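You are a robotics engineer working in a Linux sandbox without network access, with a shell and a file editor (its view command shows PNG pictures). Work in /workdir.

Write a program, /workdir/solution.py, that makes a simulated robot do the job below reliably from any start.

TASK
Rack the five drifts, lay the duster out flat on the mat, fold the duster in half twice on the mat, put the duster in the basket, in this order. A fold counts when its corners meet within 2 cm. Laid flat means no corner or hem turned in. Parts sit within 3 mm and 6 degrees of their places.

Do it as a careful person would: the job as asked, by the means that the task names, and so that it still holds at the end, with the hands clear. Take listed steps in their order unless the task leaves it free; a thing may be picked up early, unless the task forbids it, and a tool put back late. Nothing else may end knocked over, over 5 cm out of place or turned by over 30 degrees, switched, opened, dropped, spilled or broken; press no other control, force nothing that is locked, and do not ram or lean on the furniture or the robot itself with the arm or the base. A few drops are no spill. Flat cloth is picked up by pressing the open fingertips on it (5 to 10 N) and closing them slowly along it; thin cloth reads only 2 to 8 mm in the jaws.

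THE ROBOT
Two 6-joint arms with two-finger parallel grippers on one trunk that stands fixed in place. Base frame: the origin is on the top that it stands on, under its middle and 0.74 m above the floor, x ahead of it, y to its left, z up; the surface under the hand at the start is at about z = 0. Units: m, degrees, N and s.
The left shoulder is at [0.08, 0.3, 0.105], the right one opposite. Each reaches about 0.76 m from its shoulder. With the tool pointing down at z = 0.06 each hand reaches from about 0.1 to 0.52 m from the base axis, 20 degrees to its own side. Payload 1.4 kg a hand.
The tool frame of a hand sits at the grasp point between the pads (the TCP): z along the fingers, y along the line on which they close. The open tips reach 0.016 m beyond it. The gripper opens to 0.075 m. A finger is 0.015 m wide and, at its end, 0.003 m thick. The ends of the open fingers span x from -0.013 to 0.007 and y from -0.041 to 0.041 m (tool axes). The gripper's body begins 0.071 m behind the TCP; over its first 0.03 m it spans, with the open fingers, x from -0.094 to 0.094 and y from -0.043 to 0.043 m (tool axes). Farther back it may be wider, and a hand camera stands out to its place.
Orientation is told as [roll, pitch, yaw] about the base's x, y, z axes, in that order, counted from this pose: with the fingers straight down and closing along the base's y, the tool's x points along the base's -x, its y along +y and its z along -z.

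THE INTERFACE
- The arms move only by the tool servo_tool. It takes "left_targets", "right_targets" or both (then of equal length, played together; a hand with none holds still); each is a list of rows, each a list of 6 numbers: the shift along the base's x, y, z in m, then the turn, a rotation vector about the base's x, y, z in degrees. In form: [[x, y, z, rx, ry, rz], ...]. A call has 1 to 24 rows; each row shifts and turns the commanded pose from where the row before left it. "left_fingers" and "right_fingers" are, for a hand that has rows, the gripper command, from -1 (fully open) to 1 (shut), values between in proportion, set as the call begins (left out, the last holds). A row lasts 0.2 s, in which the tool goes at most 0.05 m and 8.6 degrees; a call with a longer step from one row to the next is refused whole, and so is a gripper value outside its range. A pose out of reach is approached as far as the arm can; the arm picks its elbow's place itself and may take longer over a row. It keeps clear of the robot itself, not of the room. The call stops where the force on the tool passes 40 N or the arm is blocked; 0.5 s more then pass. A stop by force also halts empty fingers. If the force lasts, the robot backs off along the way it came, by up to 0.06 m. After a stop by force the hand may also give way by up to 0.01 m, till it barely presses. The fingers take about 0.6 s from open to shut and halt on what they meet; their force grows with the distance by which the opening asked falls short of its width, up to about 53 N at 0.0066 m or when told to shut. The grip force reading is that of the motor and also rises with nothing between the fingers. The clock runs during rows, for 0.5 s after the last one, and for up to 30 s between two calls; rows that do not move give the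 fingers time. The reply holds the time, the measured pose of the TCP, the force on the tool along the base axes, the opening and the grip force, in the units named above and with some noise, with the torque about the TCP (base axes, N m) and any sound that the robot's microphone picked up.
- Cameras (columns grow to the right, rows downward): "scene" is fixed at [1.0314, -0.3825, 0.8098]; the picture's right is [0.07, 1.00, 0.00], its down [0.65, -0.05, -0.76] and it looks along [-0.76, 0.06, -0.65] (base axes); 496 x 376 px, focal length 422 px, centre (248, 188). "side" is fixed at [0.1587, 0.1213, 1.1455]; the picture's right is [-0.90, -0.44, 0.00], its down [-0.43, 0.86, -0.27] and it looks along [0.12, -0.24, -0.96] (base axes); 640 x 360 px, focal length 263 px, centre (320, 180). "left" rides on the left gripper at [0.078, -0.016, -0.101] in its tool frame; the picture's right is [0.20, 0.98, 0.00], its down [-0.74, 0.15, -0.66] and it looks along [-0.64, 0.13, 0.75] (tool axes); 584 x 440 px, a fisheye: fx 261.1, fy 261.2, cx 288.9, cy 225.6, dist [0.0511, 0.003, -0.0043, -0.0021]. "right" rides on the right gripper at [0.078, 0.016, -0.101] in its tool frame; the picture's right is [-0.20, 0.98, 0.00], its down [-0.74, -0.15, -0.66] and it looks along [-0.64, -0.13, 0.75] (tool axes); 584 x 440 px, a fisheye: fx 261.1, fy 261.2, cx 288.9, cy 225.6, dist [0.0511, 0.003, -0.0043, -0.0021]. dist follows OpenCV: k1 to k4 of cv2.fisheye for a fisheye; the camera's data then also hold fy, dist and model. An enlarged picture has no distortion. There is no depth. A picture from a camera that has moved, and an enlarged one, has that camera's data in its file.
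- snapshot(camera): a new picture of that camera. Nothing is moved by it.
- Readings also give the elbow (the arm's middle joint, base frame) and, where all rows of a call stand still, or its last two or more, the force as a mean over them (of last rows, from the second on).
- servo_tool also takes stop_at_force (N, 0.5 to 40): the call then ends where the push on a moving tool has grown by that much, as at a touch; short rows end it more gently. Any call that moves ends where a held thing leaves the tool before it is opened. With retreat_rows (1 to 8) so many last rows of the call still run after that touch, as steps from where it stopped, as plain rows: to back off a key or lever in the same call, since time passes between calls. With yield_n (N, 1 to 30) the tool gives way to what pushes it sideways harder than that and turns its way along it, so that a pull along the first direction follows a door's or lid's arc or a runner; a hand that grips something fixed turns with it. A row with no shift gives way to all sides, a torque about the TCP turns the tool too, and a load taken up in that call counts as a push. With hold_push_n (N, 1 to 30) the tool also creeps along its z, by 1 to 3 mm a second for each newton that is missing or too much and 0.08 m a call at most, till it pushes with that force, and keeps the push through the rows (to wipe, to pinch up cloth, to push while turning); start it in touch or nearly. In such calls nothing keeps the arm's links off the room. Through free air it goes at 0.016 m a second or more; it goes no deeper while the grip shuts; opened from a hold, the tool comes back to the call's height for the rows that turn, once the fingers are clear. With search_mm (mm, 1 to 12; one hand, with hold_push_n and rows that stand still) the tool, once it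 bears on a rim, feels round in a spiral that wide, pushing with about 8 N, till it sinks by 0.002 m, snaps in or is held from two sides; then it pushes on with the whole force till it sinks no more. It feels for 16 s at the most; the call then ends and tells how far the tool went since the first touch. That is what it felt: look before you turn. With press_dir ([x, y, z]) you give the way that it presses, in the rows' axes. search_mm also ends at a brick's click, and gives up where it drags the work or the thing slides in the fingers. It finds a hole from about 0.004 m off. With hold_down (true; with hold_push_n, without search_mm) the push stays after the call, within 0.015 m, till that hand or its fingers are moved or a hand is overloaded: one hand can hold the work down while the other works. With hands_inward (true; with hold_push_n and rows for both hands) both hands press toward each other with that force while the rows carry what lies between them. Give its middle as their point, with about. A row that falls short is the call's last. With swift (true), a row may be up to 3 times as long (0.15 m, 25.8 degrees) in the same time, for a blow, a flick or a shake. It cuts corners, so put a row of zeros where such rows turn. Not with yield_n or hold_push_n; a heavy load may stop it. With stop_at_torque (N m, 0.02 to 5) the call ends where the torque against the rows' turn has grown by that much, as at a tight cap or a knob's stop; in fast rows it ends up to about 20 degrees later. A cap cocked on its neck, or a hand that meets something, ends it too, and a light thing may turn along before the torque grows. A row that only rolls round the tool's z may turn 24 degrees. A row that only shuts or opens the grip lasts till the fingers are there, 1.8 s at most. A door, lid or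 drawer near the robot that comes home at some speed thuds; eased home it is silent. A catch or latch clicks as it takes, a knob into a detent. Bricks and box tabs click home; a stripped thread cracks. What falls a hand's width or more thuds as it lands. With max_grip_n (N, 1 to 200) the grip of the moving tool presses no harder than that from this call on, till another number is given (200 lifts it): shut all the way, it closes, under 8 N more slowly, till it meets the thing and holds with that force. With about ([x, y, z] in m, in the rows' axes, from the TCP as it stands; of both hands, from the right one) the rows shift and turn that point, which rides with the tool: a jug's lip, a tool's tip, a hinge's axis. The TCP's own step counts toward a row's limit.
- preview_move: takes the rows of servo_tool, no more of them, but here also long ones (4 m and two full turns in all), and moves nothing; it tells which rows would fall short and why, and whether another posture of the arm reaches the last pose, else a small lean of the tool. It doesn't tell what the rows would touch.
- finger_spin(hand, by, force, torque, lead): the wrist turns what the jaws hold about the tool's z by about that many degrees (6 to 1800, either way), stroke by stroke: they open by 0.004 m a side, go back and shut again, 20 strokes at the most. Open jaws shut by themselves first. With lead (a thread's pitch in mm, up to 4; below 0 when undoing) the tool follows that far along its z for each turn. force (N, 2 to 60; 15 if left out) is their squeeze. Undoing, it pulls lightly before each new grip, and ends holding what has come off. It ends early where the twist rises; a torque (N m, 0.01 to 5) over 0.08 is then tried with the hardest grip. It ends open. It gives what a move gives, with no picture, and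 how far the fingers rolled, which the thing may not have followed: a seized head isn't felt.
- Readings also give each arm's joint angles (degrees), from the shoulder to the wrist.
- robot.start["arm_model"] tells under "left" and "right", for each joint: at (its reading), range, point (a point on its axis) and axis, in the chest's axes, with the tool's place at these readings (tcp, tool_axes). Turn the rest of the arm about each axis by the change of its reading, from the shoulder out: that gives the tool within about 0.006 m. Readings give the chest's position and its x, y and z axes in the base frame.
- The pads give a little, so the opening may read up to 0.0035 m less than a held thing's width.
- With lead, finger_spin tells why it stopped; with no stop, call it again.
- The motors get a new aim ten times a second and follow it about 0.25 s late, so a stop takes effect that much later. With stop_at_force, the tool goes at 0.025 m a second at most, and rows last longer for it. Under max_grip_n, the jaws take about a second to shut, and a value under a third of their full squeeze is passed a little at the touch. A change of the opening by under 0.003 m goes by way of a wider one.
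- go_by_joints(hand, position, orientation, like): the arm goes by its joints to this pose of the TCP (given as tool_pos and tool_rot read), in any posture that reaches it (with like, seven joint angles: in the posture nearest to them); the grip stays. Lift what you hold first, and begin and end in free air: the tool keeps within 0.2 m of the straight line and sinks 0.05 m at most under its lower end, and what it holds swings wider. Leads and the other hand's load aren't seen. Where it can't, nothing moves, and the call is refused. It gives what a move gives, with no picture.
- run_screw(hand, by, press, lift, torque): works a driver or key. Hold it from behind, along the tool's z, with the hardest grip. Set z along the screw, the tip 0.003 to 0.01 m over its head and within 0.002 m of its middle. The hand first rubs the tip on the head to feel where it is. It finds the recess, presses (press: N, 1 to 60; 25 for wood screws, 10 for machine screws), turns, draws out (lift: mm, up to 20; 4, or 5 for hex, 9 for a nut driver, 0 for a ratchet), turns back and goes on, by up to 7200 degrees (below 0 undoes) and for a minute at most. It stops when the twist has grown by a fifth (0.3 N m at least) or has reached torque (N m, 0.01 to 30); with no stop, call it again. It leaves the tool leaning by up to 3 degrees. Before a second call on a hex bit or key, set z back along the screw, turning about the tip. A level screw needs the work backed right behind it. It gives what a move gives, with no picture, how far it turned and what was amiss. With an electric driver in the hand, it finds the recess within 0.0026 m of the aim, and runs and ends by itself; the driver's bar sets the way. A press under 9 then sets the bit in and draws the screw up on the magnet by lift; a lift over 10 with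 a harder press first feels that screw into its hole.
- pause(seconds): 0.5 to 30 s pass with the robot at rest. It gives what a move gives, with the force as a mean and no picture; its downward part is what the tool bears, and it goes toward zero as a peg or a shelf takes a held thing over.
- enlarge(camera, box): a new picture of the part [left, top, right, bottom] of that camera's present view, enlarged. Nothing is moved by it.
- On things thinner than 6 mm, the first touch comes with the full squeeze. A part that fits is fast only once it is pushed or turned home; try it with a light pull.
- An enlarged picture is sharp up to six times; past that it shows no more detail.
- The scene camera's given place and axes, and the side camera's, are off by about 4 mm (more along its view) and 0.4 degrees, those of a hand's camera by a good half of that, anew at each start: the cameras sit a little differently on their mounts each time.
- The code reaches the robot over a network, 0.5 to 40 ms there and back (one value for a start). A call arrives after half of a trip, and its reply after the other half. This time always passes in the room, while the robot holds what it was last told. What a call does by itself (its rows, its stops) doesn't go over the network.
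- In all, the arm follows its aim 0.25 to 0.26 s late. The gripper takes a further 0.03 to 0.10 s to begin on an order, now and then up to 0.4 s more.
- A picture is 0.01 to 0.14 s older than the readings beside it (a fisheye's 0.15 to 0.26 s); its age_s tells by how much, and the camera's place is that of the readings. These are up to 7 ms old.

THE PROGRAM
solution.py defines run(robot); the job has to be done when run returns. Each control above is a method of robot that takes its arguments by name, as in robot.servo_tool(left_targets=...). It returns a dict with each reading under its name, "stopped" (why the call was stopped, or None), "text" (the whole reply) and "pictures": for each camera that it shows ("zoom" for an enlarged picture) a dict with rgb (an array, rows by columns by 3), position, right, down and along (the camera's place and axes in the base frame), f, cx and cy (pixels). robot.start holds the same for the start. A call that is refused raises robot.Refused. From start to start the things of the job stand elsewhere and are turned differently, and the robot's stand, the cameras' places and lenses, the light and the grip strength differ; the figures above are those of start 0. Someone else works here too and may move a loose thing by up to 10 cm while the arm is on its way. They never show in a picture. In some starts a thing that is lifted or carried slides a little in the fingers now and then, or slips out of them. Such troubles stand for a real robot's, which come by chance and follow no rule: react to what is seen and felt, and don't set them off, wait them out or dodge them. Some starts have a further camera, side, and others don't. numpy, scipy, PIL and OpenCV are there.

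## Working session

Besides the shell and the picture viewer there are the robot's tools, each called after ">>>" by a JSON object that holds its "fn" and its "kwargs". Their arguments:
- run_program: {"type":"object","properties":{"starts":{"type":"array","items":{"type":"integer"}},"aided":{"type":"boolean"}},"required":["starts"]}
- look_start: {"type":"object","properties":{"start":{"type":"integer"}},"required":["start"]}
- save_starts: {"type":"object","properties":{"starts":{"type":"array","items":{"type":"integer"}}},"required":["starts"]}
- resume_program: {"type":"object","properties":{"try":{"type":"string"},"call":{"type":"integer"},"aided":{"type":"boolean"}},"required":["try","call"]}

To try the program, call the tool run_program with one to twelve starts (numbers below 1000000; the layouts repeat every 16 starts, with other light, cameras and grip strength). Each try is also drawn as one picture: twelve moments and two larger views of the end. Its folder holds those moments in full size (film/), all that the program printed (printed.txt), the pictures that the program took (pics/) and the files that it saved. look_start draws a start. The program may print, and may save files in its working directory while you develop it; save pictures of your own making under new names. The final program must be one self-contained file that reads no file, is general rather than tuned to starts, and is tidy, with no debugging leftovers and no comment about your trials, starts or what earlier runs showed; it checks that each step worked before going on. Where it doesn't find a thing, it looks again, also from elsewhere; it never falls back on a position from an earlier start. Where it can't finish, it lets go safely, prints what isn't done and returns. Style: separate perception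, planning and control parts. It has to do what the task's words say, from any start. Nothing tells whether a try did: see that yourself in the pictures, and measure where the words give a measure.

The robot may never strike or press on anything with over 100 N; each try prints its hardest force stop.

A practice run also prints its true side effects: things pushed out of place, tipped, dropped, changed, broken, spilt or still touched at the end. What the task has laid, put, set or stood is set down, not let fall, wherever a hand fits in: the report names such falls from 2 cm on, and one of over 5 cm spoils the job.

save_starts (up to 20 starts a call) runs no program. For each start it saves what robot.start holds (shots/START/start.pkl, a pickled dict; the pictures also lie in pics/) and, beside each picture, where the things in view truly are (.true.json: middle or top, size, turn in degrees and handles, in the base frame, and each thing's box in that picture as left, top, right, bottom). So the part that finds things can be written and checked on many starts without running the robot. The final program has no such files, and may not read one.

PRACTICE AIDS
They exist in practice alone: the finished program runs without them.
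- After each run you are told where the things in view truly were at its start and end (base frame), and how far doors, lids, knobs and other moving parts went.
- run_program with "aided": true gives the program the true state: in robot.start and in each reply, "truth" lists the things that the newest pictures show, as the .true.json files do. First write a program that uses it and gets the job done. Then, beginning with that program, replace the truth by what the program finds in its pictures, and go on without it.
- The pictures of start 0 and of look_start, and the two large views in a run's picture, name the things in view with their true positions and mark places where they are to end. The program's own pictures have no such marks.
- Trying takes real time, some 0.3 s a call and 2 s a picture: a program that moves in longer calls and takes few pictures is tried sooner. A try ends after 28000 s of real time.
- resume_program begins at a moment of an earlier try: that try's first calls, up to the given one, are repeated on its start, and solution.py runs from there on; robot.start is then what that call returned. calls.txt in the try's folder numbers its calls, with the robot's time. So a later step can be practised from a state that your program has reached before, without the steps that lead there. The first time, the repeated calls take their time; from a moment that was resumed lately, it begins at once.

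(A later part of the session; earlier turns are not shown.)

```bash
cd /workdir && cat src/45_duster.py && cat dev.py && cat exp/k0.py exp/m1.py exp/t4.py; ls exp
```

```text
# ======================================================================================
# Perception: the duster
# ======================================================================================

DUSTER_SIDE = 0.31
CHECK = DUSTER_SIDE / 4
CLOTH_LEVEL, FOLDED_LEVEL = MAT_TOP + 0.002, MAT_TOP + 0.005
OUTLINE_EXCESS = 0.002
TIP_RADIUS = 0.035


def is_duster(rgb):
    return (yellowness(rgb) > 0.27) & (greenness(rgb) < 0.02)


def duster_mask(views, places, z, witnesses=1):
    """Where at level z enough views show the duster, and none shows the mat or the table."""
    seen = bare = 0
    for view in views:
        rgb, shown = view.look_up(at_height(places, z))
        seen, bare = seen + (shown & is_duster(rgb)), bare + (shown & ~is_duster(rgb) & (rgb[..., 0] < 150))
    return (seen >= witnesses) & (bare == 0)


def red_lines(views, chart, level):
    """How strongly each cell of the chart shows a line of the duster's check; sharp and steep views count most."""
    points, total, weights = at_height(chart.places(), level + 0.002), 0.0, 1e-6
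    for view in views:
        rgb, shown = view.look_up(points)
        cloth = 1.0 * ndimage.binary_erosion(shown & is_duster(rgb), iterations=2)
        fine, broad = (ndimage.gaussian_filter(cloth * greenness(rgb), blur) / (ndimage.gaussian_filter(cloth, blur) + 1e-6)
                       for blur in np.array([0.001, 0.005]) / chart.cell)
        pixels = np.abs(np.linalg.det(np.stack(np.gradient(view.project(points), chart.cell, axis=(0, 1)), axis=-1)))
        slant = length(points[..., :2] - view.position[:2]) / view.position[2]
        weight = cloth * pixels / (1 + pixels * (0.002 * slant) ** 2)
        total, weights = total + weight * (broad - fine), weights + weight
    return total / weights


class Tip(NamedTuple):
    """A point where the outline sticks out. Cloth covers a quarter of a disc round a right-angled one."""
    point: np.ndarray
    inward: np.ndarray
    cover: float = 0.5
    rim_index: int = 0

    def deeper(self, depth):
        return self._replace(point=self.point + depth * self.inward)


class Crossing(NamedTuple):
    """Where two lines of the check cross, and the ways in which they run."""
    point: np.ndarray
    ways: np.ndarray

    @property
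    def corner(self):
        """The corner that lies one square of the check farther on."""
        return Tip(self.point + CHECK * self.ways.sum(axis=0), -unit(self.ways.sum(axis=0)), 0.25)


class Outline:
    """The duster as seen from above."""

    def __init__(self, chart, mask, views, level):
        self.chart, self.mask, self.views, self.level = chart, mask, views, level
        self.cells = chart.places()[mask]
        self.middle = self.cells.mean(axis=0)
        self.area = len(self.cells) * (chart.cell / DUSTER_SIDE) ** 2
        pixels = max(cv2.findContours(mask.astype(np.uint8), cv2.RETR_EXTERNAL, cv2.CHAIN_APPROX_NONE)[0], key=len)[:, 0]
        self.rim = chart.place(pixels)
        disc = length(Chart.around(np.zeros(2), TIP_RADIUS, chart.cell).places()) < TIP_RADIUS
        cover = read_at(mean_over(mask, disc), pixels) + np.linspace(0, 1e-5, len(pixels))
        sharpest = (cover == ndimage.minimum_filter1d(cover, int(0.07 / chart.cell), mode="wrap")) & (cover < 0.46)
        self.tips = [Tip(self.rim[i], self.inward_at(self.rim[i]), cover[i], i) for i in np.flatnonzero(sharpest)]

    def inward_at(self, point):
        return unit(self.cells[length(self.cells - point) < 1.3 * TIP_RADIUS].mean(axis=0) - point)

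    def rim_between(self, first, second):
        """The shorter stretch of the rim from one tip to another."""
        steps = int(wrap(second.rim_index - first.rim_index, len(self.rim)))
        return self.rim.take(first.rim_index + np.sign(steps) * np.arange(abs(steps) + 1), axis=0, mode="wrap")

    def bend_between(self, first, second):
        """How far the rim strays from the straight line between two tips."""
        return np.abs((self.rim_between(first, second) - first.point) @ across(unit(second.point - first.point))).max()

    def outermost(self, outward):
        """The point of the rim that lies farthest towards this bearing, or one for each of many."""
        return self.rim[np.argmax(self.rim @ heading(outward).T, axis=0)]

    def sides(self):
        """The width and the length of the smallest rectangle round the outline."""
        return np.sort(cv2.minAreaRect((1000 * self.rim).astype(np.float32))[1]) / 1000

    def tip_towards(self, outward):
        index = np.argmax(self.rim @ heading(outward))
        return min(self.tips, key=lambda tip: abs(wrap(tip.rim_index - index, len(self.rim))))

    def nearest_inside(self, point, depth):
        """The place nearest to a point among those that lie this deep within the outline."""
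        depths = ndimage.distance_transform_edt(self.mask)[self.mask] * self.chart.cell
        return self.cells[np.argmin(length(self.cells - point) + 10 * np.maximum(depth - depths, 0.0))]

    def yaw(self):
        """How far the check is turned."""
        lines = red_lines(self.views, Chart.around(self.middle, 0.13, 0.001), self.level)
        slope = ndimage.gaussian_filter(lines, 1.5, order=(1, 0)) + 1j * ndimage.gaussian_filter(lines, 1.5, order=(0, 1))
        return np.angle(np.sum(slope ** 4 / (np.abs(slope) ** 2 + 1e-12)), deg=True) / 4

    def crossing_near(self, place, yaw):
        """The crossing of the check that lies nearest to a place, with its lines running on about along and across `yaw`; or None."""
        chart, window = Chart.around(place, 0.12, 0.001), Chart.around(np.zeros(2), 0.04, 0.001).places()
        lines = np.minimum(red_lines(self.views, chart, self.level), 0.05)
        ways = heading(yaw + np.array([[0.0], [90.0]]) + np.arange(-24, 25))
        scores = np.array([[mean_over(lines, np.exp(-(window @ across(way) / 0.001) ** 2) * (length(window) < 0.04))
                            for way in fan[::2]] for fan in ways])
        near = np.abs(Frame(place, yaw).to_local(chart.places())).max(axis=-1) < CHECK / 2
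        strength = near * np.sqrt(scores.max(axis=1).clip(0.0).prod(axis=0))
        if strength.max() < 0.01:
            return None
        point = chart.places()[np.unravel_index(strength.argmax(), strength.shape)]
        rays = sum(read_at(lines, chart.pixel(point + step * ways)) for step in np.arange(0.01, 0.068, 0.002))
        return Crossing(point, ways[[0, 1], ndimage.gaussian_filter1d(rays, 1.5).argmax(axis=1)])

    def corner_crossing(self, corner, outward):
        """The upper layer's last crossing before a corner of the outline that points to this bearing; or None."""
        return self.crossing_near(corner - 1.7 * CHECK * heading(outward), outward - 45)

    def extent(self, start, way):
        """How far the outline goes on from a place within it."""
        cells = Frame(start, bearing(way)).to_local(self.cells)
        return np.sum((cells[:, 0] > 0) * np.maximum(1 - np.abs(cells[:, 1]) / 0.015, 0.0)) * self.chart.cell ** 2 / 0.015

    def margins(self, crossing):
        """How far lower layers stick out at the two hems that meet in the corner beyond this crossing."""
        return np.array([self.extent(crossing.point + CHECK / 2 * other, way) - CHECK - OUTLINE_EXCESS
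                         for way, other in (crossing.ways, crossing.ways[::-1])]).clip(0.0)


def cloth_chart(mat):
    return Chart(mat.frame.centre - [0.27, 0.36], mat.frame.centre + [0.27, 0.62], 0.0015)


def find_duster(views, mat, rack, level=CLOTH_LEVEL):
    """The duster's outline in these views, or None."""
    chart = cloth_chart(mat)
    places = chart.places()
    mask = duster_mask(views, places, level)
    for z in (0.012, 0.02):
        mask |= duster_mask(views, places, z, witnesses=3)
    mask &= (rack.beyond(places) > 0.012) & (places[..., 0] < mat.table_rim)
    mask = ndimage.binary_opening(ndimage.binary_fill_holes(ndimage.binary_closing(mask, iterations=2)))
    labels, count = ndimage.label(mask)
    sizes = np.bincount(labels[mask], minlength=1)
    return Outline(chart, labels == sizes.argmax(), views, level) if sizes.max() * chart.cell ** 2 > 0.004 else None


def has_moved(before, after, mat):
    """Whether the duster has left one place for another between two views of a fixed camera."""
    places = at_height(cloth_chart(mat).places()[::2, ::2], CLOTH_LEVEL)
    (then, shown_then), (now, shown_now) = before.look_up(places), after.look_up(places)
    change = (shown_then & shown_now) * (1 * is_duster(now) - is_duster(then))
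    return all(ndimage.binary_erosion(change == sign).sum() > 25 for sign in (-1, 1))


def line_offset(view, pose, opening):
    """How far along the tool's y a line of the check lies from the middle between the open fingertips, which stand on the cloth."""
    offsets = np.linspace(-0.016, 0.016, 65)

    def colours(x, y, z):
        strip = box_points(x + np.linspace(-0.002, 0.002, 5), y + offsets, (z,))
        return view.look_up(pose.position + strip.reshape(5, -1, 3) @ pose.axes.T)[0].mean(axis=0)

    edges = sum(side * ndimage.gaussian_filter1d(colours(0.004, -side * opening / 2, 0.009)[:, 0], 2, order=1) for side in (-1, 1))
    redness = ndimage.gaussian_filter1d(greenness(colours(*TIP)), 3, order=2, mode="nearest")
    return offsets[redness.argmax()] - offsets[edges.argmax()]


def is_spread(outline):
    """Whether the outline is the full square, with no corner or hem missing."""
    corners = outline.outermost(outline.yaw() + np.arange(45, 360, 90))
    return (outline.area > 1.015 and length(corners - np.roll(corners, 1, axis=0)).min() > 0.3
            and length(corners[:2] - corners[2:]).min() > 0.43)


def open_corners(outline):
    """For both ends of a halved duster: the upper corner, and how far beyond it the lower one is seen to lie; or None."""
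    yaw = outline.yaw()
    right, left = (outline.crossing_near(outline.middle + CHECK * heading(yaw + 2 * side), yaw + side - 45) for side in (-45, 45))
    if not (right and left and 0.42 < outline.area < 0.62):
        return None
    (right_side, right_hem), (left_hem, left_side) = outline.margins(right), outline.margins(left)
    aside = (left_side - right_side) * heading(yaw + 90)
    return [(right.corner, right_hem * heading(yaw) + aside), (left.corner, left_hem * heading(yaw) + aside)]


def overshoot(outline, corner):
    """How far the upper half of a duster folded twice reaches past this open corner of the lower half.

    The check tells it for the top layer, which lies a little to one side of the hidden one; failing that, the outline's middle does.
    """
    crossing = outline.crossing_near(corner - CHECK, 0.0)
    return crossing.corner.point - corner - [0.004, -0.003] if crossing else 2 * (outline.middle + CHECK - corner)


def is_quartered(outline, open_bearing):
    """Whether the outline is a square of half the side, with the upper layer reaching into its open corner."""
    corner = outline.outermost(open_bearing)
    crossing = outline.crossing_near(outline.middle, bearing(corner - outline.middle) - 45)
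    return crossing and length(crossing.corner.point - corner) < 0.016 and outline.sides()[1] < 0.177 and outline.area > 0.23
"""offline helpers"""
import glob,pickle,sys,json,time
for _f in sorted(glob.glob('/workdir/src/*.py')): exec(compile(open(_f).read(),_f,'exec'))
np.set_printoptions(suppress=True,linewidth=200,precision=4)
def shots(run):
    out=[]
    with open(f'/workdir/runs/{run}/shots.pkl','rb') as f:
        while True:
            try: tag,cam,pic,st=pickle.load(f)
            except EOFError: break
            pic['rgb']=cv2.imdecode(pic['rgb'],1); out.append((tag,cam,pic,st))
    return out
def pose_of(st,h): return Pose(np.array(st[h+'_tool_pos']),Rotation.from_euler('xyz',st[h+'_tool_rot'],degrees=True).as_matrix()@FINGERS_DOWN)
def view_of(pic,st):
    v=View(pic)
    for h in HANDS: v.hide(arm_parts(h,pose_of(st,h),st[h+"_grip_width"],False))
    return v
def tile(ims,cols,out='/workdir/my/m.png',w=None,labels=None):
    ims=[np.ascontiguousarray(np.clip(i,0,255).astype(np.uint8)) for i in ims]
    ims=[np.dstack([i]*3) if i.ndim==2 else i for i in ims]
    if w: ims=[cv2.resize(i,(w,i.shape[0]*w//i.shape[1]),interpolation=cv2.INTER_AREA) for i in ims]
    if labels:
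        for i,l in zip(ims,labels): cv2.putText(i,str(l),(2,11),0,0.4,(0,0,0),2); cv2.putText(i,str(l),(2,11),0,0.4,(255,255,255),1)
    H=max(i.shape[0] for i in ims);W=max(i.shape[1] for i in ims)
    ims=[np.pad(i,((0,H-i.shape[0]),(0,W-i.shape[1]),(0,0))) for i in ims]
    while len(ims)%cols: ims.append(ims[0]*0)
    cv2.imwrite(out,np.vstack([np.hstack(ims[i:i+cols]) for i in range(0,len(ims),cols)])[:,:,::-1])
def true(st,name): return next(t for t in st['truth'] if t['name'].startswith(name))
def kept(run):
    out=[]
    with open(f'/workdir/runs/{run}/views.pkl','rb') as f:
        while True:
            try: tag,n,vs,truth,extra=pickle.load(f)
            except EOFError: break
            out.append((tag,n,vs,truth,extra))
    return out
def unpack(d):
    v=View.__new__(View); v.__dict__.update(d); v.rgb=cv2.imdecode(d['rgb'],1).astype(np.float32); v.clear=cv2.imdecode(d['clear'],0); return v
def top(v,chart,z=0.004):
    rgb,sh=v.look_up(at_height(chart.places(),z)); return rgb*(0.45+0.55*sh[...,None])
def states(run,which=(0,),w=230,tag_='state',cell=0.0015):
    ims=[];lab=[]
    for tag,n,vs,truth,ex in kept(run):
        if tag!=tag_: continue
        c=ex['mat']['centre']; ch=Chart(c-[0.17,0.27],c+[0.28,0.3],cell)
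        for k in which:
            im=np.ascontiguousarray(top(unpack(vs[k]),ch))
            for i,p in enumerate(truth.get('duster',{}).get('own_corners',[])): cv2.putText(im,str(i),tuple((ch.pixel(p)+[-6,6]).astype(int).tolist()),0,0.6,(0,160,255),2)
            ims.append(im); lab.append(f'{run[9:]} #{n} {truth.get("duster",{}).get("lies_open","")}')
    return ims,lab
def pic(path):
    d=json.load(open(path[:-4]+'.json')); d['rgb']=cv2.imread(path)[:,:,::-1]; return View(d)
NAMES=['red','purple','blue','green','orange']
def rack_of(ex): return Rack(Frame(**ex['rack']))
def true_drifts(tr,rack):
    r0=np.array(tr['mat']['top'][:2])+[-0.005,-0.335]
    return [(Drift(i,at_height(rack.frame.to_base(np.array(tr[n+' bearing drift']['centre'][:2])-r0),tr[n+' bearing drift']['centre'][2]),UP),tr[n+' bearing drift']['tilt']) for i,n in enumerate(NAMES)]
def raws(run,k=0,tag_='state'):
    R=[(unpack(vs[k]).rgb,f'{run[9:]} #{n} {tr.get("duster",{}).get("lies_open","")}') for tag,n,vs,tr,ex in kept(run) if tag==tag_ and len(vs)>k]
    return [r[0] for r in R],[r[1] for r in R]
def state(run,n0):
    for tag,n,vs,tr,ex in kept(run):
        if n==n0 and tag=='state':
            mat=Mat(Frame(**ex['mat'])); views=[unpack(v) for v in vs]
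            return find_duster(views,mat,rack_of(ex)),mat,views,tr
def replay(move,mat,verbose=True):
    now={h:lookout(h,mat) for h in HANDS}; now.update({h:g.pose.moved(0.03*UP) for h,g in move.grips.items()})
    for stations in move.stretches:
        paths={h:straight(h,now[h],*(s[h] for s in stations),count=2+6//len(stations)) for h in stations[0]}
        paths=steered(paths,now)
        for i in range(len(paths[RIGHT])):
            now={**now,**{h:p[i] for h,p in paths.items()}}
            if verbose: print(' '.join(f'{h[0]} {now[h].at(TIP).round(2)} {joint_angles(h,now[h]).round().astype(int)} b{gap_to_body(h,now[h]):.3f}' for h in paths),f'gap {gap_between_arms(now):.3f}')
        if verbose: print()
def story(run):
    """top views of the states, labelled with the move that led to each"""
    import re
    ev=[(int(m[1]),(m[3] or 's')[0]+('!' if m[4]=='False' else '')) for m in re.finditer(r'#(\d+)\] (MOVED (\w+) (\w+)|STROKED)',open(f'/workdir/runs/{run}/log.txt').read())]
    ims,lab=states(run); out=[]
    for l in lab:
        n=int(l.split('#')[1].split()[0]); b=[k for m,k in ev if m<n]; out.append(l+' '+(b[-1].upper() if b else ''))
    return ims,out
def film(run,cols=4,w=420,k=0):
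    R=[(unpack(vs[min(k,len(vs)-1)]).rgb,f'{run[9:]} #{n} {tag}') for tag,n,vs,tr,ex in kept(run)]
    tile([r[0] for r in R],cols,w=w,labels=[r[1] for r in R])
def cached():
    for run,n,chart,bits,shape,ex,tr,b in pickle.load(open('/tmp/states.pkl','rb')):
        mask=np.unpackbits(bits)[:shape[0]*shape[1]].reshape(shape).astype(bool)
        yield run,n,Outline(chart,mask,[],CLOTH_LEVEL),Mat(Frame(**ex['mat'])),tr,Basket(Frame(np.array(b['centre'][:2]),b['yaw']))
def worst(move,mat):
    now={h:lookout(h,mat) for h in HANDS}; now.update({h:g.pose.moved(0.03*UP) for h,g in move.grips.items()}); out=[]
    for stations in move.stretches:
        paths=steered({h:straight(h,now[h],*(s[h] for s in stations),count=2+6//len(stations)) for h in stations[0]},now)
        c=timed({h:joint_angles(h,Pose.stacked([now[h]]+p)) for h,p in paths.items()},0.14); P={h:tool_pose(h,a) for h,a in c.items()}
        out.append((min(gap_to_body(h,p).min() for h,p in P.items()),min(joint_room(h,p).min() for h,p in P.items()),gap_between_arms({**now,**P}).min()))
        now={**now,**{h:p[-1] for h,p in paths.items()}}
    return np.array(out)
def stories(run,starts,low=0.0,per=12,cols=6,w=260,skip=0):
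    I=[];L=[]
    for s in starts:
        ims,lab=story(f'{run}_start{s}')
        sel=[(i,l[:-1]+'b' if l[-1]=='S' else l) for k,(i,l) in enumerate(zip(ims,lab)) if (float(l.split()[2])>low or l[-1] in 'DE') and not (k+1<len(lab) and lab[k+1].split()[-1]==l.split()[-1] and l.split()[-1] in 'EH' and float(lab[k+1].split()[2])>0.5)][skip:skip+per]
        pad=-len(sel)%cols
        I+=[i for i,l in sel]+[sel[0][0]*0]*pad; L+=[l for i,l in sel]+['']*pad
    tile(I,cols,w=w,labels=L)
def moves(run):
    """(kind, n of state before, n of last state before the next pinch move, open before, open after)"""
    import re
    txt=open(f'/workdir/runs/{run}/log.txt').read()
    mv=[(int(m[1]),m[2]) for m in re.finditer(r'#(\d+)\] MOVED (\w+)',txt)]
    st=[(n,tr.get('duster',{}).get('lies_open')) for tag,n,vs,tr,ex in kept(run) if tag=='state']
    out=[]
    for (n,k),(n2,_) in zip(mv,mv[1:]+[(1e9,'')]):
        b=[s for s in st if s[0]<=n][-1]; a=[s for s in st if n<s[0]<=n2]
        if a: out.append((k,b,a))
    return out
def tops(run,ns,cell=0.0016):
    out={}
    for tag,n,vs,truth,ex in kept(run):
        if tag=='state' and n in ns:
            c=flat_place(Mat(Frame(**ex['mat']))); ch=Chart(c-[0.19,0.24],c+[0.21,0.24],cell); im=np.ascontiguousarray(top(unpack(vs[0]),ch))
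            for i,p in enumerate(truth.get('duster',{}).get('own_corners',[])): cv2.putText(im,str(i),tuple((ch.pixel(np.minimum(p[:2],0.47))+[-6,6]).astype(int).tolist()),0,0.6,(0,160,255),2)
            out[n]=(im,f'{run[9:]} #{n} {truth.get("duster",{}).get("lies_open","")}')
    return [out[n] for n in ns]
def runs(k): return sorted(r.split('/')[-1] for r in glob.glob(f'/workdir/runs/{k}_*'))
def triples(batch,kind,test,cols=9,w=215,limit=15,skip=0):
    """before / just after / last state of the moves of a kind"""
    T=[tops(run,[b[0],a[0][0],a[-1][0]]) for run in runs(batch) for k,b,a in moves(run) if k==kind and test(b,a)]
    print(len(T)); T=sum(T[skip:skip+limit],[]); tile([t[0] for t in T],cols,w=w,labels=[t[1] for t in T])
def ex(s): return dict(mat=s.mat.frame.__dict__,rack=s.rack.frame.__dict__)
def spread():
    t=SPY.truth.get('duster')
    if not t: return ''
    c=np.array(t['own_corners']); return ' '.join(f'{i}{j}:{1000*length(c[i]-c[j]):.0f}' for i,j in itertools.combinations(range(4),2) if length(c[i]-c[j])<0.1)+f' open {t["lies_open"]}'
PHASE=['state']
def before(cls,name):
    old=getattr(cls,name)
    def deco(f):
        def g(s,*a,**k):
            f(s,*a,**k); return old(s,*a,**k)
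        setattr(cls,name,g)
    return deco
for _n in ('flatten','fold','fold_again','stow'):
    @before(Dusting,_n)
    def _(s,*a,_n=_n): PHASE[0]='state' if _n=='flatten' else _n; log('PHASE',_n,spread())
@after(Dusting,'stow')
def _(s,r,*a): log('PHASE done',spread())
@after(Dusting,'glance')
def _(s,r,*a):
    cloth_truth('STATE'); keep(PHASE[0],s.views,**ex(s))
    if r: log('  area',round(r.area,2),mm(r.sides()),spread(),*([[(mm(t.point),round(float(t.cover),2)) for t in r.tips]] if PHASE[0]=='state' else []))
KIND=[None]
def noted(f):
    def g(*a):
        move=f(*a)
        if move: KIND[0]=move.kind; log('MOVED',move.kind,True,{h:(mm(g.spot),round(g.yaw),round(float(np.degrees(np.arccos(min(1,-g.pose.axes[2,2]))))),round(float(g.opening),3),round(g.cost)) for h,g in move.grips.items()})
        return move
    return g
laying=noted(laying); drawing_out=noted(drawing_out)
@after(Dusting,'stroke')
def _(s,r,starts,ends,*a): log('STROKED',{h:(mm(starts[h]),mm(ends[h]-starts[h]),mm(s.rig.pose(h).at(TIP)[:2]-ends[h])) for h in ends})
@after(Dusting,'shut_on_cloth')
def _(s,r,hands,*a): log('  shut',{h:(s.rig.opening(h),SPY.last[h+'_grasp_force']) for h in hands})
@before(Dusting,'shut_on_cloth')
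def _(s,hands,*a):
    log('  down',{h:(mm(s.rig.pose(h).at(TIP)),tilt(s.rig,h)) for h in hands})
_lo=line_offset
def line_offset(v,p,w):
    r=_lo(v,p,w); log('  SAY line',mm(p.at(TIP)),'x offset',mm(r*p.axes[0,1])); keep('tip',[v],pose=(p.position,p.axes)); return r
@after(Rig,'move')
def _(s,r,*a,**k):
    if STROKING[0] and k.get('free') is False: log('  drag',r,{h:(mm(s.pose(h).at(TIP)),SPY.last[h+'_wrist_force'],s.arms[h].angles.round().tolist(),s.arms[h].lead.round().tolist()) for h in a[0]})
STROKING=[0]
before(Dusting,'stroke')(lambda *a:STROKING.insert(0,1)); after(Dusting,'stroke')(lambda *a:STROKING.insert(0,0))
_oc=open_corners
def open_corners(o):
    r=_oc(o); t=SPY.truth.get('duster')
    if r and t:
        c=np.array(t['own_corners'])
        for k,(corner,shift) in enumerate(r):
            p=c[np.argsort(length(c[:,:2]-corner.point))[:2]]; p=p[p[:,2].argsort()]
            log('  OPEN',k,mm(shift),'true',mm(p[0]-p[1]),'upper err',mm(corner.point-p[1,:2]))
    return r
def layers(ref=None):
    t=SPY.truth.get('duster')
    if not t: return ''
    c=np.array(t['own_corners']); c=c[c[:,2].argsort()]; ref=c[:,:2].mean(axis=0) if ref is None else ref
    return f'{(1000*(c-at_height(ref,0.0))).round().astype(int).tolist()} max {round(1000*max(length(a-b) for a in c for b in c))} xy {round(1000*max(length((a-b)[:2]) for a in c for b in c))}'
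_ov=overshoot
def overshoot(o,corner):
    r=_ov(o,corner); log('  OVER',mm(r),'crease',mm(2*(o.outermost(-45)[1]-corner[1]+OUTLINE_EXCESS)+DUSTER_SIDE),layers(corner)); return r
_iq=is_quartered
def is_quartered(o,b):
    r=_iq(o,b); corner=o.outermost(b); cr=o.crossing_near(o.middle,bearing(corner-o.middle)-45)
    log('  QUART',bool(r),cr and round(1000*length(cr.corner.point-corner)),mm(o.sides()),round(o.area,3),layers()); return r
@before(Dusting,'pat')
def _(s,*a): s.rig.look('scene'); log('PATTED before',layers())
@after(Dusting,'release')
def _(s,r,*a):
    if PHASE[0]=='stow':
        s.rig.withdraw({RIGHT:lookout(RIGHT,s.mat)}); keep('basket',[s.rig.look_closer(c,at_height(s.basket.frame.centre,0.0),0.17) for c in ('scene',RIGHT)],basket=s.basket.frame.__dict__,**ex(s)); log('BASKET',layers())
@after(Dusting,'scoop')
def _(s,r,*a): s.rig.look('scene'); log('SCOOPED',s.rig.opening(RIGHT),layers())
def main(robot): real_run(robot)
@before(Dusting,'survey')
def _(s,*a):
    if SPY.t>750 and PHASE[0]=='state': raise GiveUp('time')
VAR=dict()
@after(Rig,"hold")
def _(s,r,hands,*a,**k):
    if 'shift' in k: log('  step',r,mm(s.pose(RIGHT).at(TIP)+[s.opening(RIGHT)/2,0,0]),tilt(s,RIGHT),s.opening(RIGHT),SPY.last['right_grasp_force'],mm(k['shift'][0]))
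def main(robot):
    globals().update(VAR)
    D=setup(robot); PHASE[0]='fold_again'; D.stow(D.take_up())
b1.py
c1.py
c2.py
d1.py
devlib.py
e1.py
e10.py
e11.py
e12.py
e2.py
e3.py
e4.py
e5.py
e6.py
e7.py
e8.py
e9.py
f1.py
f2.py
g0.py
g1.py
gg.py
h0.py
h1.py
h2.py
h3.py
h4.py
h5.py
h6.py
k0.py
k1.py
lib0.py
m0.py
m1.py
n1.py
n2.py
n3.py
n4.py
p1.py
p2.py
q1.py
q2.py
r0.py
r1.py
s1.py
s2.py
s3.py
s4.py
s5.py
t1.py
t2.py
t3.py
t4.py
u1.py
u2.py
v0.py
v1.py
w0.py
w1.py
w2.py
w3.py
w4.py
w5.py
x1.py
x2.py
x3.py
x4.py
z1.py
z2.py
z3.py
```

```bash
cd /workdir && for d in runs/139_*; do echo "== $d"; grep -E "OVER|QUART|SCOOPED|BASKET|The duster" $d/printed.txt | cut -c1-260; done
```

```text
== runs/139_start142
== runs/139_start143
== runs/139_start144
== runs/139_start145
== runs/139_start146
== runs/139_start147
== runs/139_start148
== runs/139_start149
== runs/139_start150
== runs/139_start151
== runs/139_start152
== runs/139_start153
```

```bash
cd /workdir && for d in runs/139_*; do echo "== $d"; grep -E "OVER|QUART|SCOOPED|BASKET|The duster" $d/log.txt | cut -c1-230; done; cat exp/devlib.py exp/g0.py | head -120
```

```text
== runs/139_start142
[594s #401] SAY The duster: too little of it lies on the table.
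== runs/139_start143
[330s #255] SAY The duster: the fingers missed it.
[478s #355]   OVER [8.6, 2.9] crease 0.9 [[-10, -3, 4], [-11, -4, 7], [-13, 4, 9], [-3, -4, 12]] max 13 xy 13
[489s #365]   OVER [3.0, 10.6] crease 15.9 [[-10, -3, 4], [-12, -3, 6], [-17, 8, 7], [-8, 4, 11]] max 13 xy 13
[500s #374]   OVER [5.3, 7.3] crease 15.9 [[-10, -3, 4], [-12, -3, 7], [-19, -3, 8], [-8, 3, 10]] max 13 xy 13
[511s #384]   OVER [3.0, 7.6] crease 15.9 [[-10, -3, 4], [-12, -3, 7], [-25, 0, 7], [-9, 0, 10]] max 16 xy 16
[522s #394]   OVER [-2.1, 10.9] crease 12.9 [[-10, -3, 4], [-25, 2, 7], [-11, -2, 8], [-13, 5, 9]] max 16 xy 16
[533s #404]   OVER [2.3, 6.3] crease 12.9 [[-10, -3, 4], [-11, -2, 8], [-13, 0, 9], [-37, -12, 9]] max 29 xy 28
[533s #404]   QUART True 4 [165.0, 166.5] 0.266 [[8, 1, 4], [7, 2, 8], [5, 4, 9], [-19, -8, 9]] max 29 xy 28
[554s #421]   QUART True 3 [161.9, 162.1] 0.267 [[7, 2, 4], [-17, -8, 8], [6, 3, 9], [4, 4, 10]] max 26 xy 26
[586s #439] SCOOPED 0.0038 [[-1, 3, 4], [3, 4, 6], [-14, -4, 7], [12, -3, 9]] max 26 xy 26
[605s #450] BASKET [[-3, -4, 5], [6, -1, 8], [6, 14, 9], [-8, -10, 10]] max 28 xy 28
[606s #452]   QUART True 3 [162.5, 165.7] 0.255 [[-3, -4, 5], [6, -1, 8], [6, 14, 9], [-8, -10, 10]] max 28 xy 28
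== runs/139_start144
[258s #206] SAY The duster: it is not where it was.
[548s #399]   OVER [4.3, -3.4] crease -1.1 [[-3, -9, 4], [-7, -6, 6], [-9, -4, 7], [3, -9, 10]] max 13 xy 13
[548s #399]   QUART True 2 [164.8, 165.1] 0.258 [[1, -2, 4], [-3, 1, 6], [-5, 3, 7], [7, -2, 10]] max 13 xy 13
[570s #417]   QUART True 3 [165.0, 165.0] 0.273 [[0, -2, 4], [-6, 4, 7], [-4, 2, 7], [8, -4, 12]] max 16 xy 16
[596s #434] SCOOPED 0.007 [[-4, -1, 4], [-5, 3, 5], [-7, 4, 6], [14, -5, 9]] max 23 xy 23
[614s #445] BASKET [[3, 11, 5], [4, 4, 7], [5, 13, 7], [-11, -30, 10]] max 46 xy 46
[615s #447]   QUART True 4 [171.0, 172.4] 0.265 [[3, 11, 5], [4, 4, 7], [5, 13, 7], [-11, -30, 10]] max 46 xy 46
== runs/139_start145
[578s #427] SAY The duster: too little of it lies on the table.
== runs/139_start146
[600s #427]   OVER [2.0, -9.7] crease 9.6 [[-7, 21, 4], [0, 11, 4], [4, 3, 7], [5, -11, 16]] max 36 xy 34
[613s #438]   OVER [-2.1, 2.5] crease 9.6 [[-11, 34, 4], [0, 11, 4], [4, 3, 6], [1, 3, 22]] max 38 xy 34
[613s #438]   QUART False 31 [165.3, 182.4] 0.256 [[-10, 21, 4], [2, -2, 4], [6, -10, 6], [3, -10, 22]] max 38 xy 34
[624s #448]   OVER [-1.1, 2.9] crease 12.6 [[-11, 34, 4], [0, 11, 4], [4, 3, 6], [1, 3, 20]] max 37 xy 34
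[624s #448]   QUART False 30 [165.5, 182.2] 0.262 [[-10, 21, 4], [2, -2, 4], [6, -10, 6], [3, -10, 20]] max 37 xy 34
[637s #459]   OVER [-0.1, 1.5] crease 12.6 [[-10, 35, 4], [0, 11, 4], [4, 3, 6], [3, 2, 20]] max 39 xy 35
[637s #459]   QUART False 35 [166.1, 182.3] 0.263 [[-9, 22, 4], [1, -2, 4], [5, -10, 6], [4, -11, 20]] max 39 xy 35
[650s #470]   OVER [-1.1, 3.5] crease 9.6 [[-10, 35, 4], [0, 11, 4], [3, 3, 6], [2, 4, 20]] max 37 xy 35
[650s #470]   QUART False 30 [165.6, 182.6] 0.256 [[-9, 22, 4], [1, -2, 4], [4, -10, 6], [3, -9, 20]] max 37 xy 35
[662s #481]   OVER [3.6, 0.3] crease 9.6 [[-8, 34, 4], [0, 11, 4], [3, 3, 6], [6, 1, 20]] max 39 xy 36
[662s #481]   QUART False 33 [168.2, 182.2] 0.265 [[-8, 22, 4], [0, -1, 4], [3, -9, 6], [6, -11, 20]] max 39 xy 36
[677s #493]   OVER [-0.7, 2.0] crease 9.6 [[-13, 35, 4], [0, 11, 4], [3, 3, 6], [1, 2, 20]] max 39 xy 36
[677s #493]   QUART False 31 [165.3, 183.9] 0.263 [[-11, 22, 4], [2, -2, 4], [5, -10, 6], [3, -11, 20]] max 39 xy 36
[698s #510]   QUART False 34 [163.7, 183.7] 0.281 [[-11, 22, 4], [2, -2, 4], [5, -10, 6], [4, -10, 19]] max 38 xy 36
[698s #510] SAY The duster: the second fold is not true.
== runs/139_start147
[680s #488]   OVER [10.3, -0.7] crease 3.2 [[0, 6, 9], [3, 0, 9], [10, 0, 11], [-3, 4, 18]] max 15 xy 14
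[691s #497]   OVER [2.2, 9.7] crease 21.2 [[1, 6, 8], [3, 0, 8], [5, 8, 9], [-13, 12, 12]] max 20 xy 20
[701s #506]   OVER [1.5, 12.0] crease 21.2 [[0, 7, 7], [3, 0, 7], [2, 7, 8], [-6, -13, 9]] max 22 xy 22
[713s #517]   OVER [3.9, 9.1] crease 12.2 [[0, 7, 7], [3, 0, 8], [4, 4, 9], [-4, -16, 9]] max 23 xy 23
[724s #527]   OVER [-2.8, 9.0] crease 21.2 [[-1, 7, 8], [3, -1, 9], [-2, 5, 10], [-9, -25, 11]] max 33 xy 33
[736s #537]   OVER [-5.4, 8.2] crease 18.2 [[-1, 7, 8], [2, -1, 10], [-3, 3, 10], [-11, -32, 10]] max 40 xy 40
[748s #548]   OVER [-0.4, 0.3] crease 12.2 [[-2, 7, 10], [2, -1, 10], [-8, -41, 11], [2, -5, 12]] max 48 xy 48
[748s #548]   QUART True 6 [162.3, 163.6] 0.244 [[0, 17, 10], [4, 9, 10], [-6, -31, 11], [4, 5, 12]] max 48 xy 48
[770s #566]   QUART True 7 [161.7, 164.4] 0.27 [[0, 17, 8], [4, 10, 9], [3, 5, 11], [-8, -31, 11]] max 49 xy 49
[795s #584] SCOOPED 0.0065 [[0, 19, 8], [2, 12, 8], [-8, -36, 10], [5, 4, 11]] max 56 xy 56
[814s #595] BASKET [[-35, 8, 8], [4, -10, 9], [11, -5, 14], [21, 8, 17]] max 57 xy 56
[815s #597]   QUART False 8 [164.0, 180.1] 0.274 [[-35, 8, 8], [4, -10, 9], [11, -5, 14], [21, 8, 17]] max 57 xy 56
[815s #598]   QUART True 9 [166.1, 169.6] 0.272 [[-35, 8, 8], [4, -10, 9], [11, -5, 14], [21, 8, 17]] max 57 xy 56
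== runs/139_start148
[432s #337]   OVER [3.1, -23.8] crease -5.8 [[-11, 11, 4], [-10, 8, 4], [1, -18, 6], [-13, 13, 13]] max 35 xy 34
[444s #347]   OVER [-4.4, -6.8] crease 6.2 [[-12, 11, 4], [-10, 8, 4], [-6, -2, 10], [-17, 20, 12]] max 25 xy 25
[455s #357]   OVER [-1.6, 2.4] crease 9.2 [[-12, 11, 4], [-19, 39, 4], [-10, 9, 4], [0, 7, 6]] max 37 xy 37
[455s #357]   QUART False 32 [175.0, 184.1] 0.242 [[-2, -6, 4], [-9, 22, 4], [0, -8, 4], [10, -10, 6]] max 37 xy 37
[467s #367]   OVER [-0.9, 0.5] crease 9.2 [[-12, 11, 4], [-20, 39, 4], [-10, 9, 4], [2, 4, 5]] max 41 xy 41
[467s #367]   QUART False 34 [176.7, 184.8] 0.246 [[-2, -5, 4], [-10, 23, 4], [0, -7, 4], [12, -12, 5]] max 41 xy 41
[479s #377]   OVER [-5.4, 5.2] crease 12.2 [[-12, 11, 4], [-19, 38, 4], [-10, 9, 4], [-1, 9, 6]] max 34 xy 34
[479s #377]   QUART False 30 [174.0, 181.4] 0.239 [[-2, -6, 4], [-9, 21, 4], [1, -8, 4], [10, -8, 6]] max 34 xy 34
[492s #388]   OVER [-2.6, -0.4] crease 9.2 [[-12, 11, 4], [-17, 37, 4], [-10, 9, 4], [3, 3, 5]] max 39 xy 39
[492s #388]   QUART False 32 [177.3, 183.4] 0.245 [[-3, -4, 4], [-8, 22, 4], [-1, -6, 4], [12, -12, 5]] max 39 xy 39
[506s #400]   OVER [-0.2, -0.9] crease 6.2 [[-12, 11, 4], [-17, 38, 4], [-10, 9, 4], [5, 3, 5]] max 41 xy 41
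[506s #400]   QUART False 35 [178.6, 186.5] 0.247 [[-4, -4, 4], [-9, 23, 4], [-2, -6, 4], [14, -12, 5]] max 41 xy 41
[530s #419]   QUART False 42 [173.4, 186.1] 0.285 [[-4, -4, 4], [-9, 23, 4], [-1, -6, 4], [13, -12, 5]] max 41 xy 41
[530s #419] SAY The duster: the second fold is not true.
[736s #559]   OVER [2.4, -6.8] crease -6.3 [[-6, 3, 4], [-8, 6, 5], [-15, 7, 6], [0, 0, 8]] max 17 xy 17
[736s #559]   QUART True 13 [164.0, 172.8] 0.242 [[1, -1, 4], [-1, 2, 5], [-8, 3, 6], [7, -4, 8]] max 17 xy 17
[757s #576]   QUART True 3 [165.0, 168.0] 0.275 [[0, 0, 4], [-1, 3, 5], [-7, 4, 6], [9, -6, 7]] max 19 xy 19
[785s #594] SCOOPED 0.0035 [[-3, 0, 4], [0, 2, 5], [-4, 4, 6], [8, -6, 7]] max 16 xy 16
[804s #605] BASKET [[-4, -7, 5], [4, 6, 6], [3, 7, 8], [-2, -7, 10]] max 16 xy 16
[805s #607]   QUART False 11 [166.7, 182.3] 0.292 [[-4, -7, 5], [4, 6, 6], [3, 7, 8], [-2, -7, 10]] max 16 xy 16
[805s #608]   QUART True 1 [159.1, 165.6] 0.261 [[-4, -7, 5], [4, 6, 6], [3, 7, 8], [-2, -7, 10]] max 16 xy 16
== runs/139_start149
== runs/139_start150
[226s #202] SAY The duster: the move was cut short.
[489s #349] SAY The duster: too little of it lies on the table.
== runs/139_start151
[617s #445]   OVER [3.5, 0.6] crease 0.3 [[-4, 7, 13], [-12, -17, 18], [10, 0, 23], [-3, 10, 23]] max 29 xy 28
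[617s #445]   QUART True 2 [165.3, 165.7] 0.251 [[-2, 7, 13], [-10, -17, 18], [12, 0, 23], [-1, 10, 23]] max 29 xy 28
[638s #462]   QUART True 3 [163.5, 168.0] 0.276 [[-4, 7, 4], [-3, -19, 4], [9, 1, 5], [-2, 10, 8]] max 29 xy 29
[664s #478] SCOOPED 0.0037 [[-2, 9, 4], [-7, -18, 4], [9, -2, 4], [0, 9, 7]] max 28 xy 28
[682s #489] BASKET [[9, 1, 5], [-15, 6, 5], [-1, -5, 9], [8, -3, 9]] max 25 xy 25
[683s #491]   QUART True 0 [157.1, 162.5] 0.248 [[9, 1, 5], [-15, 6, 5], [-1, -5, 9], [8, -3, 9]] max 25 xy 25
== runs/139_start152
[274s #213] SAY The duster: too little of it lies on the table.
[779s #530]   OVER [4.9, -4.2] crease 22.5 [[-2, 4, 5], [13, -2, 6], [-11, -9, 7], [2, 8, 9]] max 25 xy 25
[779s #530]   QUART True 2 [160.8, 165.9] 0.236 [[-2, 4, 5], [13, -2, 6], [-11, -9, 7], [2, 8, 9]] max 25 xy 25
[800s #547]   QUART True 13 [162.0, 165.0] 0.268 [[-2, 4, 5], [13, -2, 6], [-11, -9, 6], [2, 8, 8]] max 25 xy 25
[824s #564] SCOOPED 0.0061 [[13, -5, 4], [-1, 5, 4], [-15, -8, 6], [4, 8, 9]] max 28 xy 28
[843s #575] BASKET [[-4, -53, 5], [8, 4, 5], [8, 0, 7], [-12, 50, 11]] max 103 xy 103
[844s #577]   QUART True 3 [168.9, 169.0] 0.256 [[-4, -53, 5], [8, 4, 5], [8, 0, 7], [-12, 50, 11]] max 103 xy 103
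== runs/139_start153
[777s #527]   OVER [4.3, -12.9] crease -0.1 [[2, 8, 4], [3, 11, 5], [4, 7, 5], [8, -14, 30]] max 36 xy 25
[791s #539]   OVER [-0.8, 0.9] crease 8.9 [[2, 8, 4], [1, 17, 4], [4, 7, 8], [2, -2, 31]] max 33 xy 19
[791s #539]   QUART True 15 [166.6, 167.1] 0.247 [[0, 1, 4], [-1, 10, 4], [2, -1, 8], [0, -9, 31]] max 33 xy 19
[812s #556]   QUART True 14 [166.7, 168.2] 0.274 [[0, 0, 4], [-1, 9, 4], [2, -1, 7], [1, -9, 29]] max 31 xy 18
[837s #572] SCOOPED 0.0036 [[-4, 2, 4], [2, 11, 4], [3, 1, 6], [-1, -12, 28]] max 33 xy 23
[855s #583] BASKET [[8, 9, 5], [8, -2, 5], [7, 4, 6], [-23, -11, 30]] max 45 xy 37
[857s #585]   QUART False 27 [157.9, 170.2] 0.242 [[8, 9, 5], [8, -2, 5], [7, 4, 6], [-23, -11, 30]] max 45 xy 37
[857s #586]   QUART False 30 [163.0, 172.0] 0.262 [[8, 9, 5], [8, -2, 5], [7, 4, 6], [-23, -11, 30]] max 45 xy 37
[857s #588] SAY The duster: it does not lie folded in the basket.


# ---------------- development only ----------------
import pickle, time, traceback
real_run=run
np.set_printoptions(suppress=True,linewidth=200,precision=3)
_LOG=open('log.txt','w')
def log(*a): print(f'[{SPY.t:.0f}s #{SPY.n}]',*a,file=_LOG,flush=True)
class Spy:
    def __init__(s,robot):
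        global SPY; SPY=s
        s.r=robot; s.Refused=robot.Refused; s.start=dict(robot.start); s.t=0; s.n=0; s.truth={}; s.last={}; s.t0=time.time()
        s.see(s.start)
        if 'left_tool_pos' not in s.start: s.start.update({k:v for k,v in s.pause(seconds=0.5).items() if k!='pictures'})
        s.start['pictures']=dict(s.start.get('pictures') or {}); s.start['pictures'].pop('zoom',None)
        if 'scene' not in s.start['pictures']:
            for c in ('scene','side'): s.start['pictures'].update(s.snapshot(camera=c)['pictures'])
        s.start['pictures']=dict(sorted(s.start['pictures'].items()))
    def see(s,r):
        s.t=r.get('time_s',s.t); s.last.update({k:v for k,v in r.items() if k!='pictures'})
        for t in r.get('truth') or []: s.truth[t['name']]=t
    def __getattr__(s,name):
        def f(**k):
            r=getattr(s.r,name)(**k); s.n+=1; s.see(r)
            if r.get('stopped'): log('  STOPPED:',r['stopped'])
            for l in r['text'].split('\n'):
                if not l.startswith(('left_','right_','time_s','chest','taken','left joints','right joints','stops so','stopped in')) and 'times;' not in l: log('  txt:',l[:200],*([r.get('left_joint angles'),r.get('right_joint angles')] if 'reach' in l else []))
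            return r
        return f
def pack(v):
    d=dict(v.__dict__); d['rgb']=cv2.imencode('.png',v.rgb.astype(np.uint8))[1]; d['clear']=cv2.imencode('.png',v.clear)[1]; return d
def keep(tag,views,**extra):
    with open('views.pkl','ab') as f: pickle.dump((tag,SPY.n,[pack(v) for v in views],dict(SPY.truth),extra),f)
def cloth_truth(tag=''):
    t=SPY.truth.get('duster')
    if t: log(tag,'TRUE',t['own_corners'],t['lies_open'],t['top_z']); return np.array(t['own_corners'])
def show(rig,h,tag=''):
    log(tag,h,rig.pose(h).at(TIP),'w',rig.opening(h),'F',SPY.last.get(h+'_wrist_force'),'g',SPY.last.get(h+'_grasp_force'))
def run(robot):
    try: main(Spy(robot))
    except Exception as e:
        log(traceback.format_exc()); print('CRASH',repr(e)[:200],[(f.name,f.lineno) for f in traceback.extract_tb(e.__traceback__)][-4:])
    print('real',round(time.time()-SPY.t0),'cpu',round(time.process_time()))
def setup(robot):
    rig=Rig(robot)
    mat=find_slab(Mat,rig.look_closer('scene',np.array([0.22,-0.25,0]),0.35),Chart.around(np.array([0.22,-0.25]),0.35,0.005)) or Mat(Frame(np.array(SPY.truth['mat']['top'][:2]),0.0)); rig.tie_to(mat)
    rack=Rack(Frame(mat.frame.centre+[-0.005,-0.335],0.0))
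    return Dusting(rig,mat,rack)
def racked(robot):
    rig=Rig(robot); rack=search_for(rig,Rack,np.array([0.24,-0.6]),0.24,(-88,-40,-65))
    try:
        if not globals().get('SKIP'): Racking(rig,rack).run()
    except GiveUp as e: print('Not racked',e)
    log('RACKED')
    return Dusting(rig,search_for(rig,Mat,np.array([0.22,-0.25]),0.35,(-47,0,30)),rack)
def corner_tips(o):
    """near-right, far-right, far-left, near-left"""
    return [max(o.tips,key=lambda t:t.point@d) for d in ([-1,-1],[1,-1],[1,1],[-1,1])]
def peek(D,tag='peek'): keep(tag,[D.rig.look_closer('scene',at_height(D.mat.frame.centre+[0.08,0],0.05),0.27)],mat=D.mat.frame.__dict__); cloth_truth(tag)
@after(Rig,"hold")
def _(s,r,hands,*a,**k):
    if 'hold_push_n' in k and k.get('opening') is None: log('  press',{h:(mm(s.pose(h).at(TIP)),SPY.last[h+'_wrist_force'][2],tilt(s,h)) for h in hands})
def tilt(rig,h): return round(float(np.degrees(rig.pose(h).axes[2,1])),1)
```

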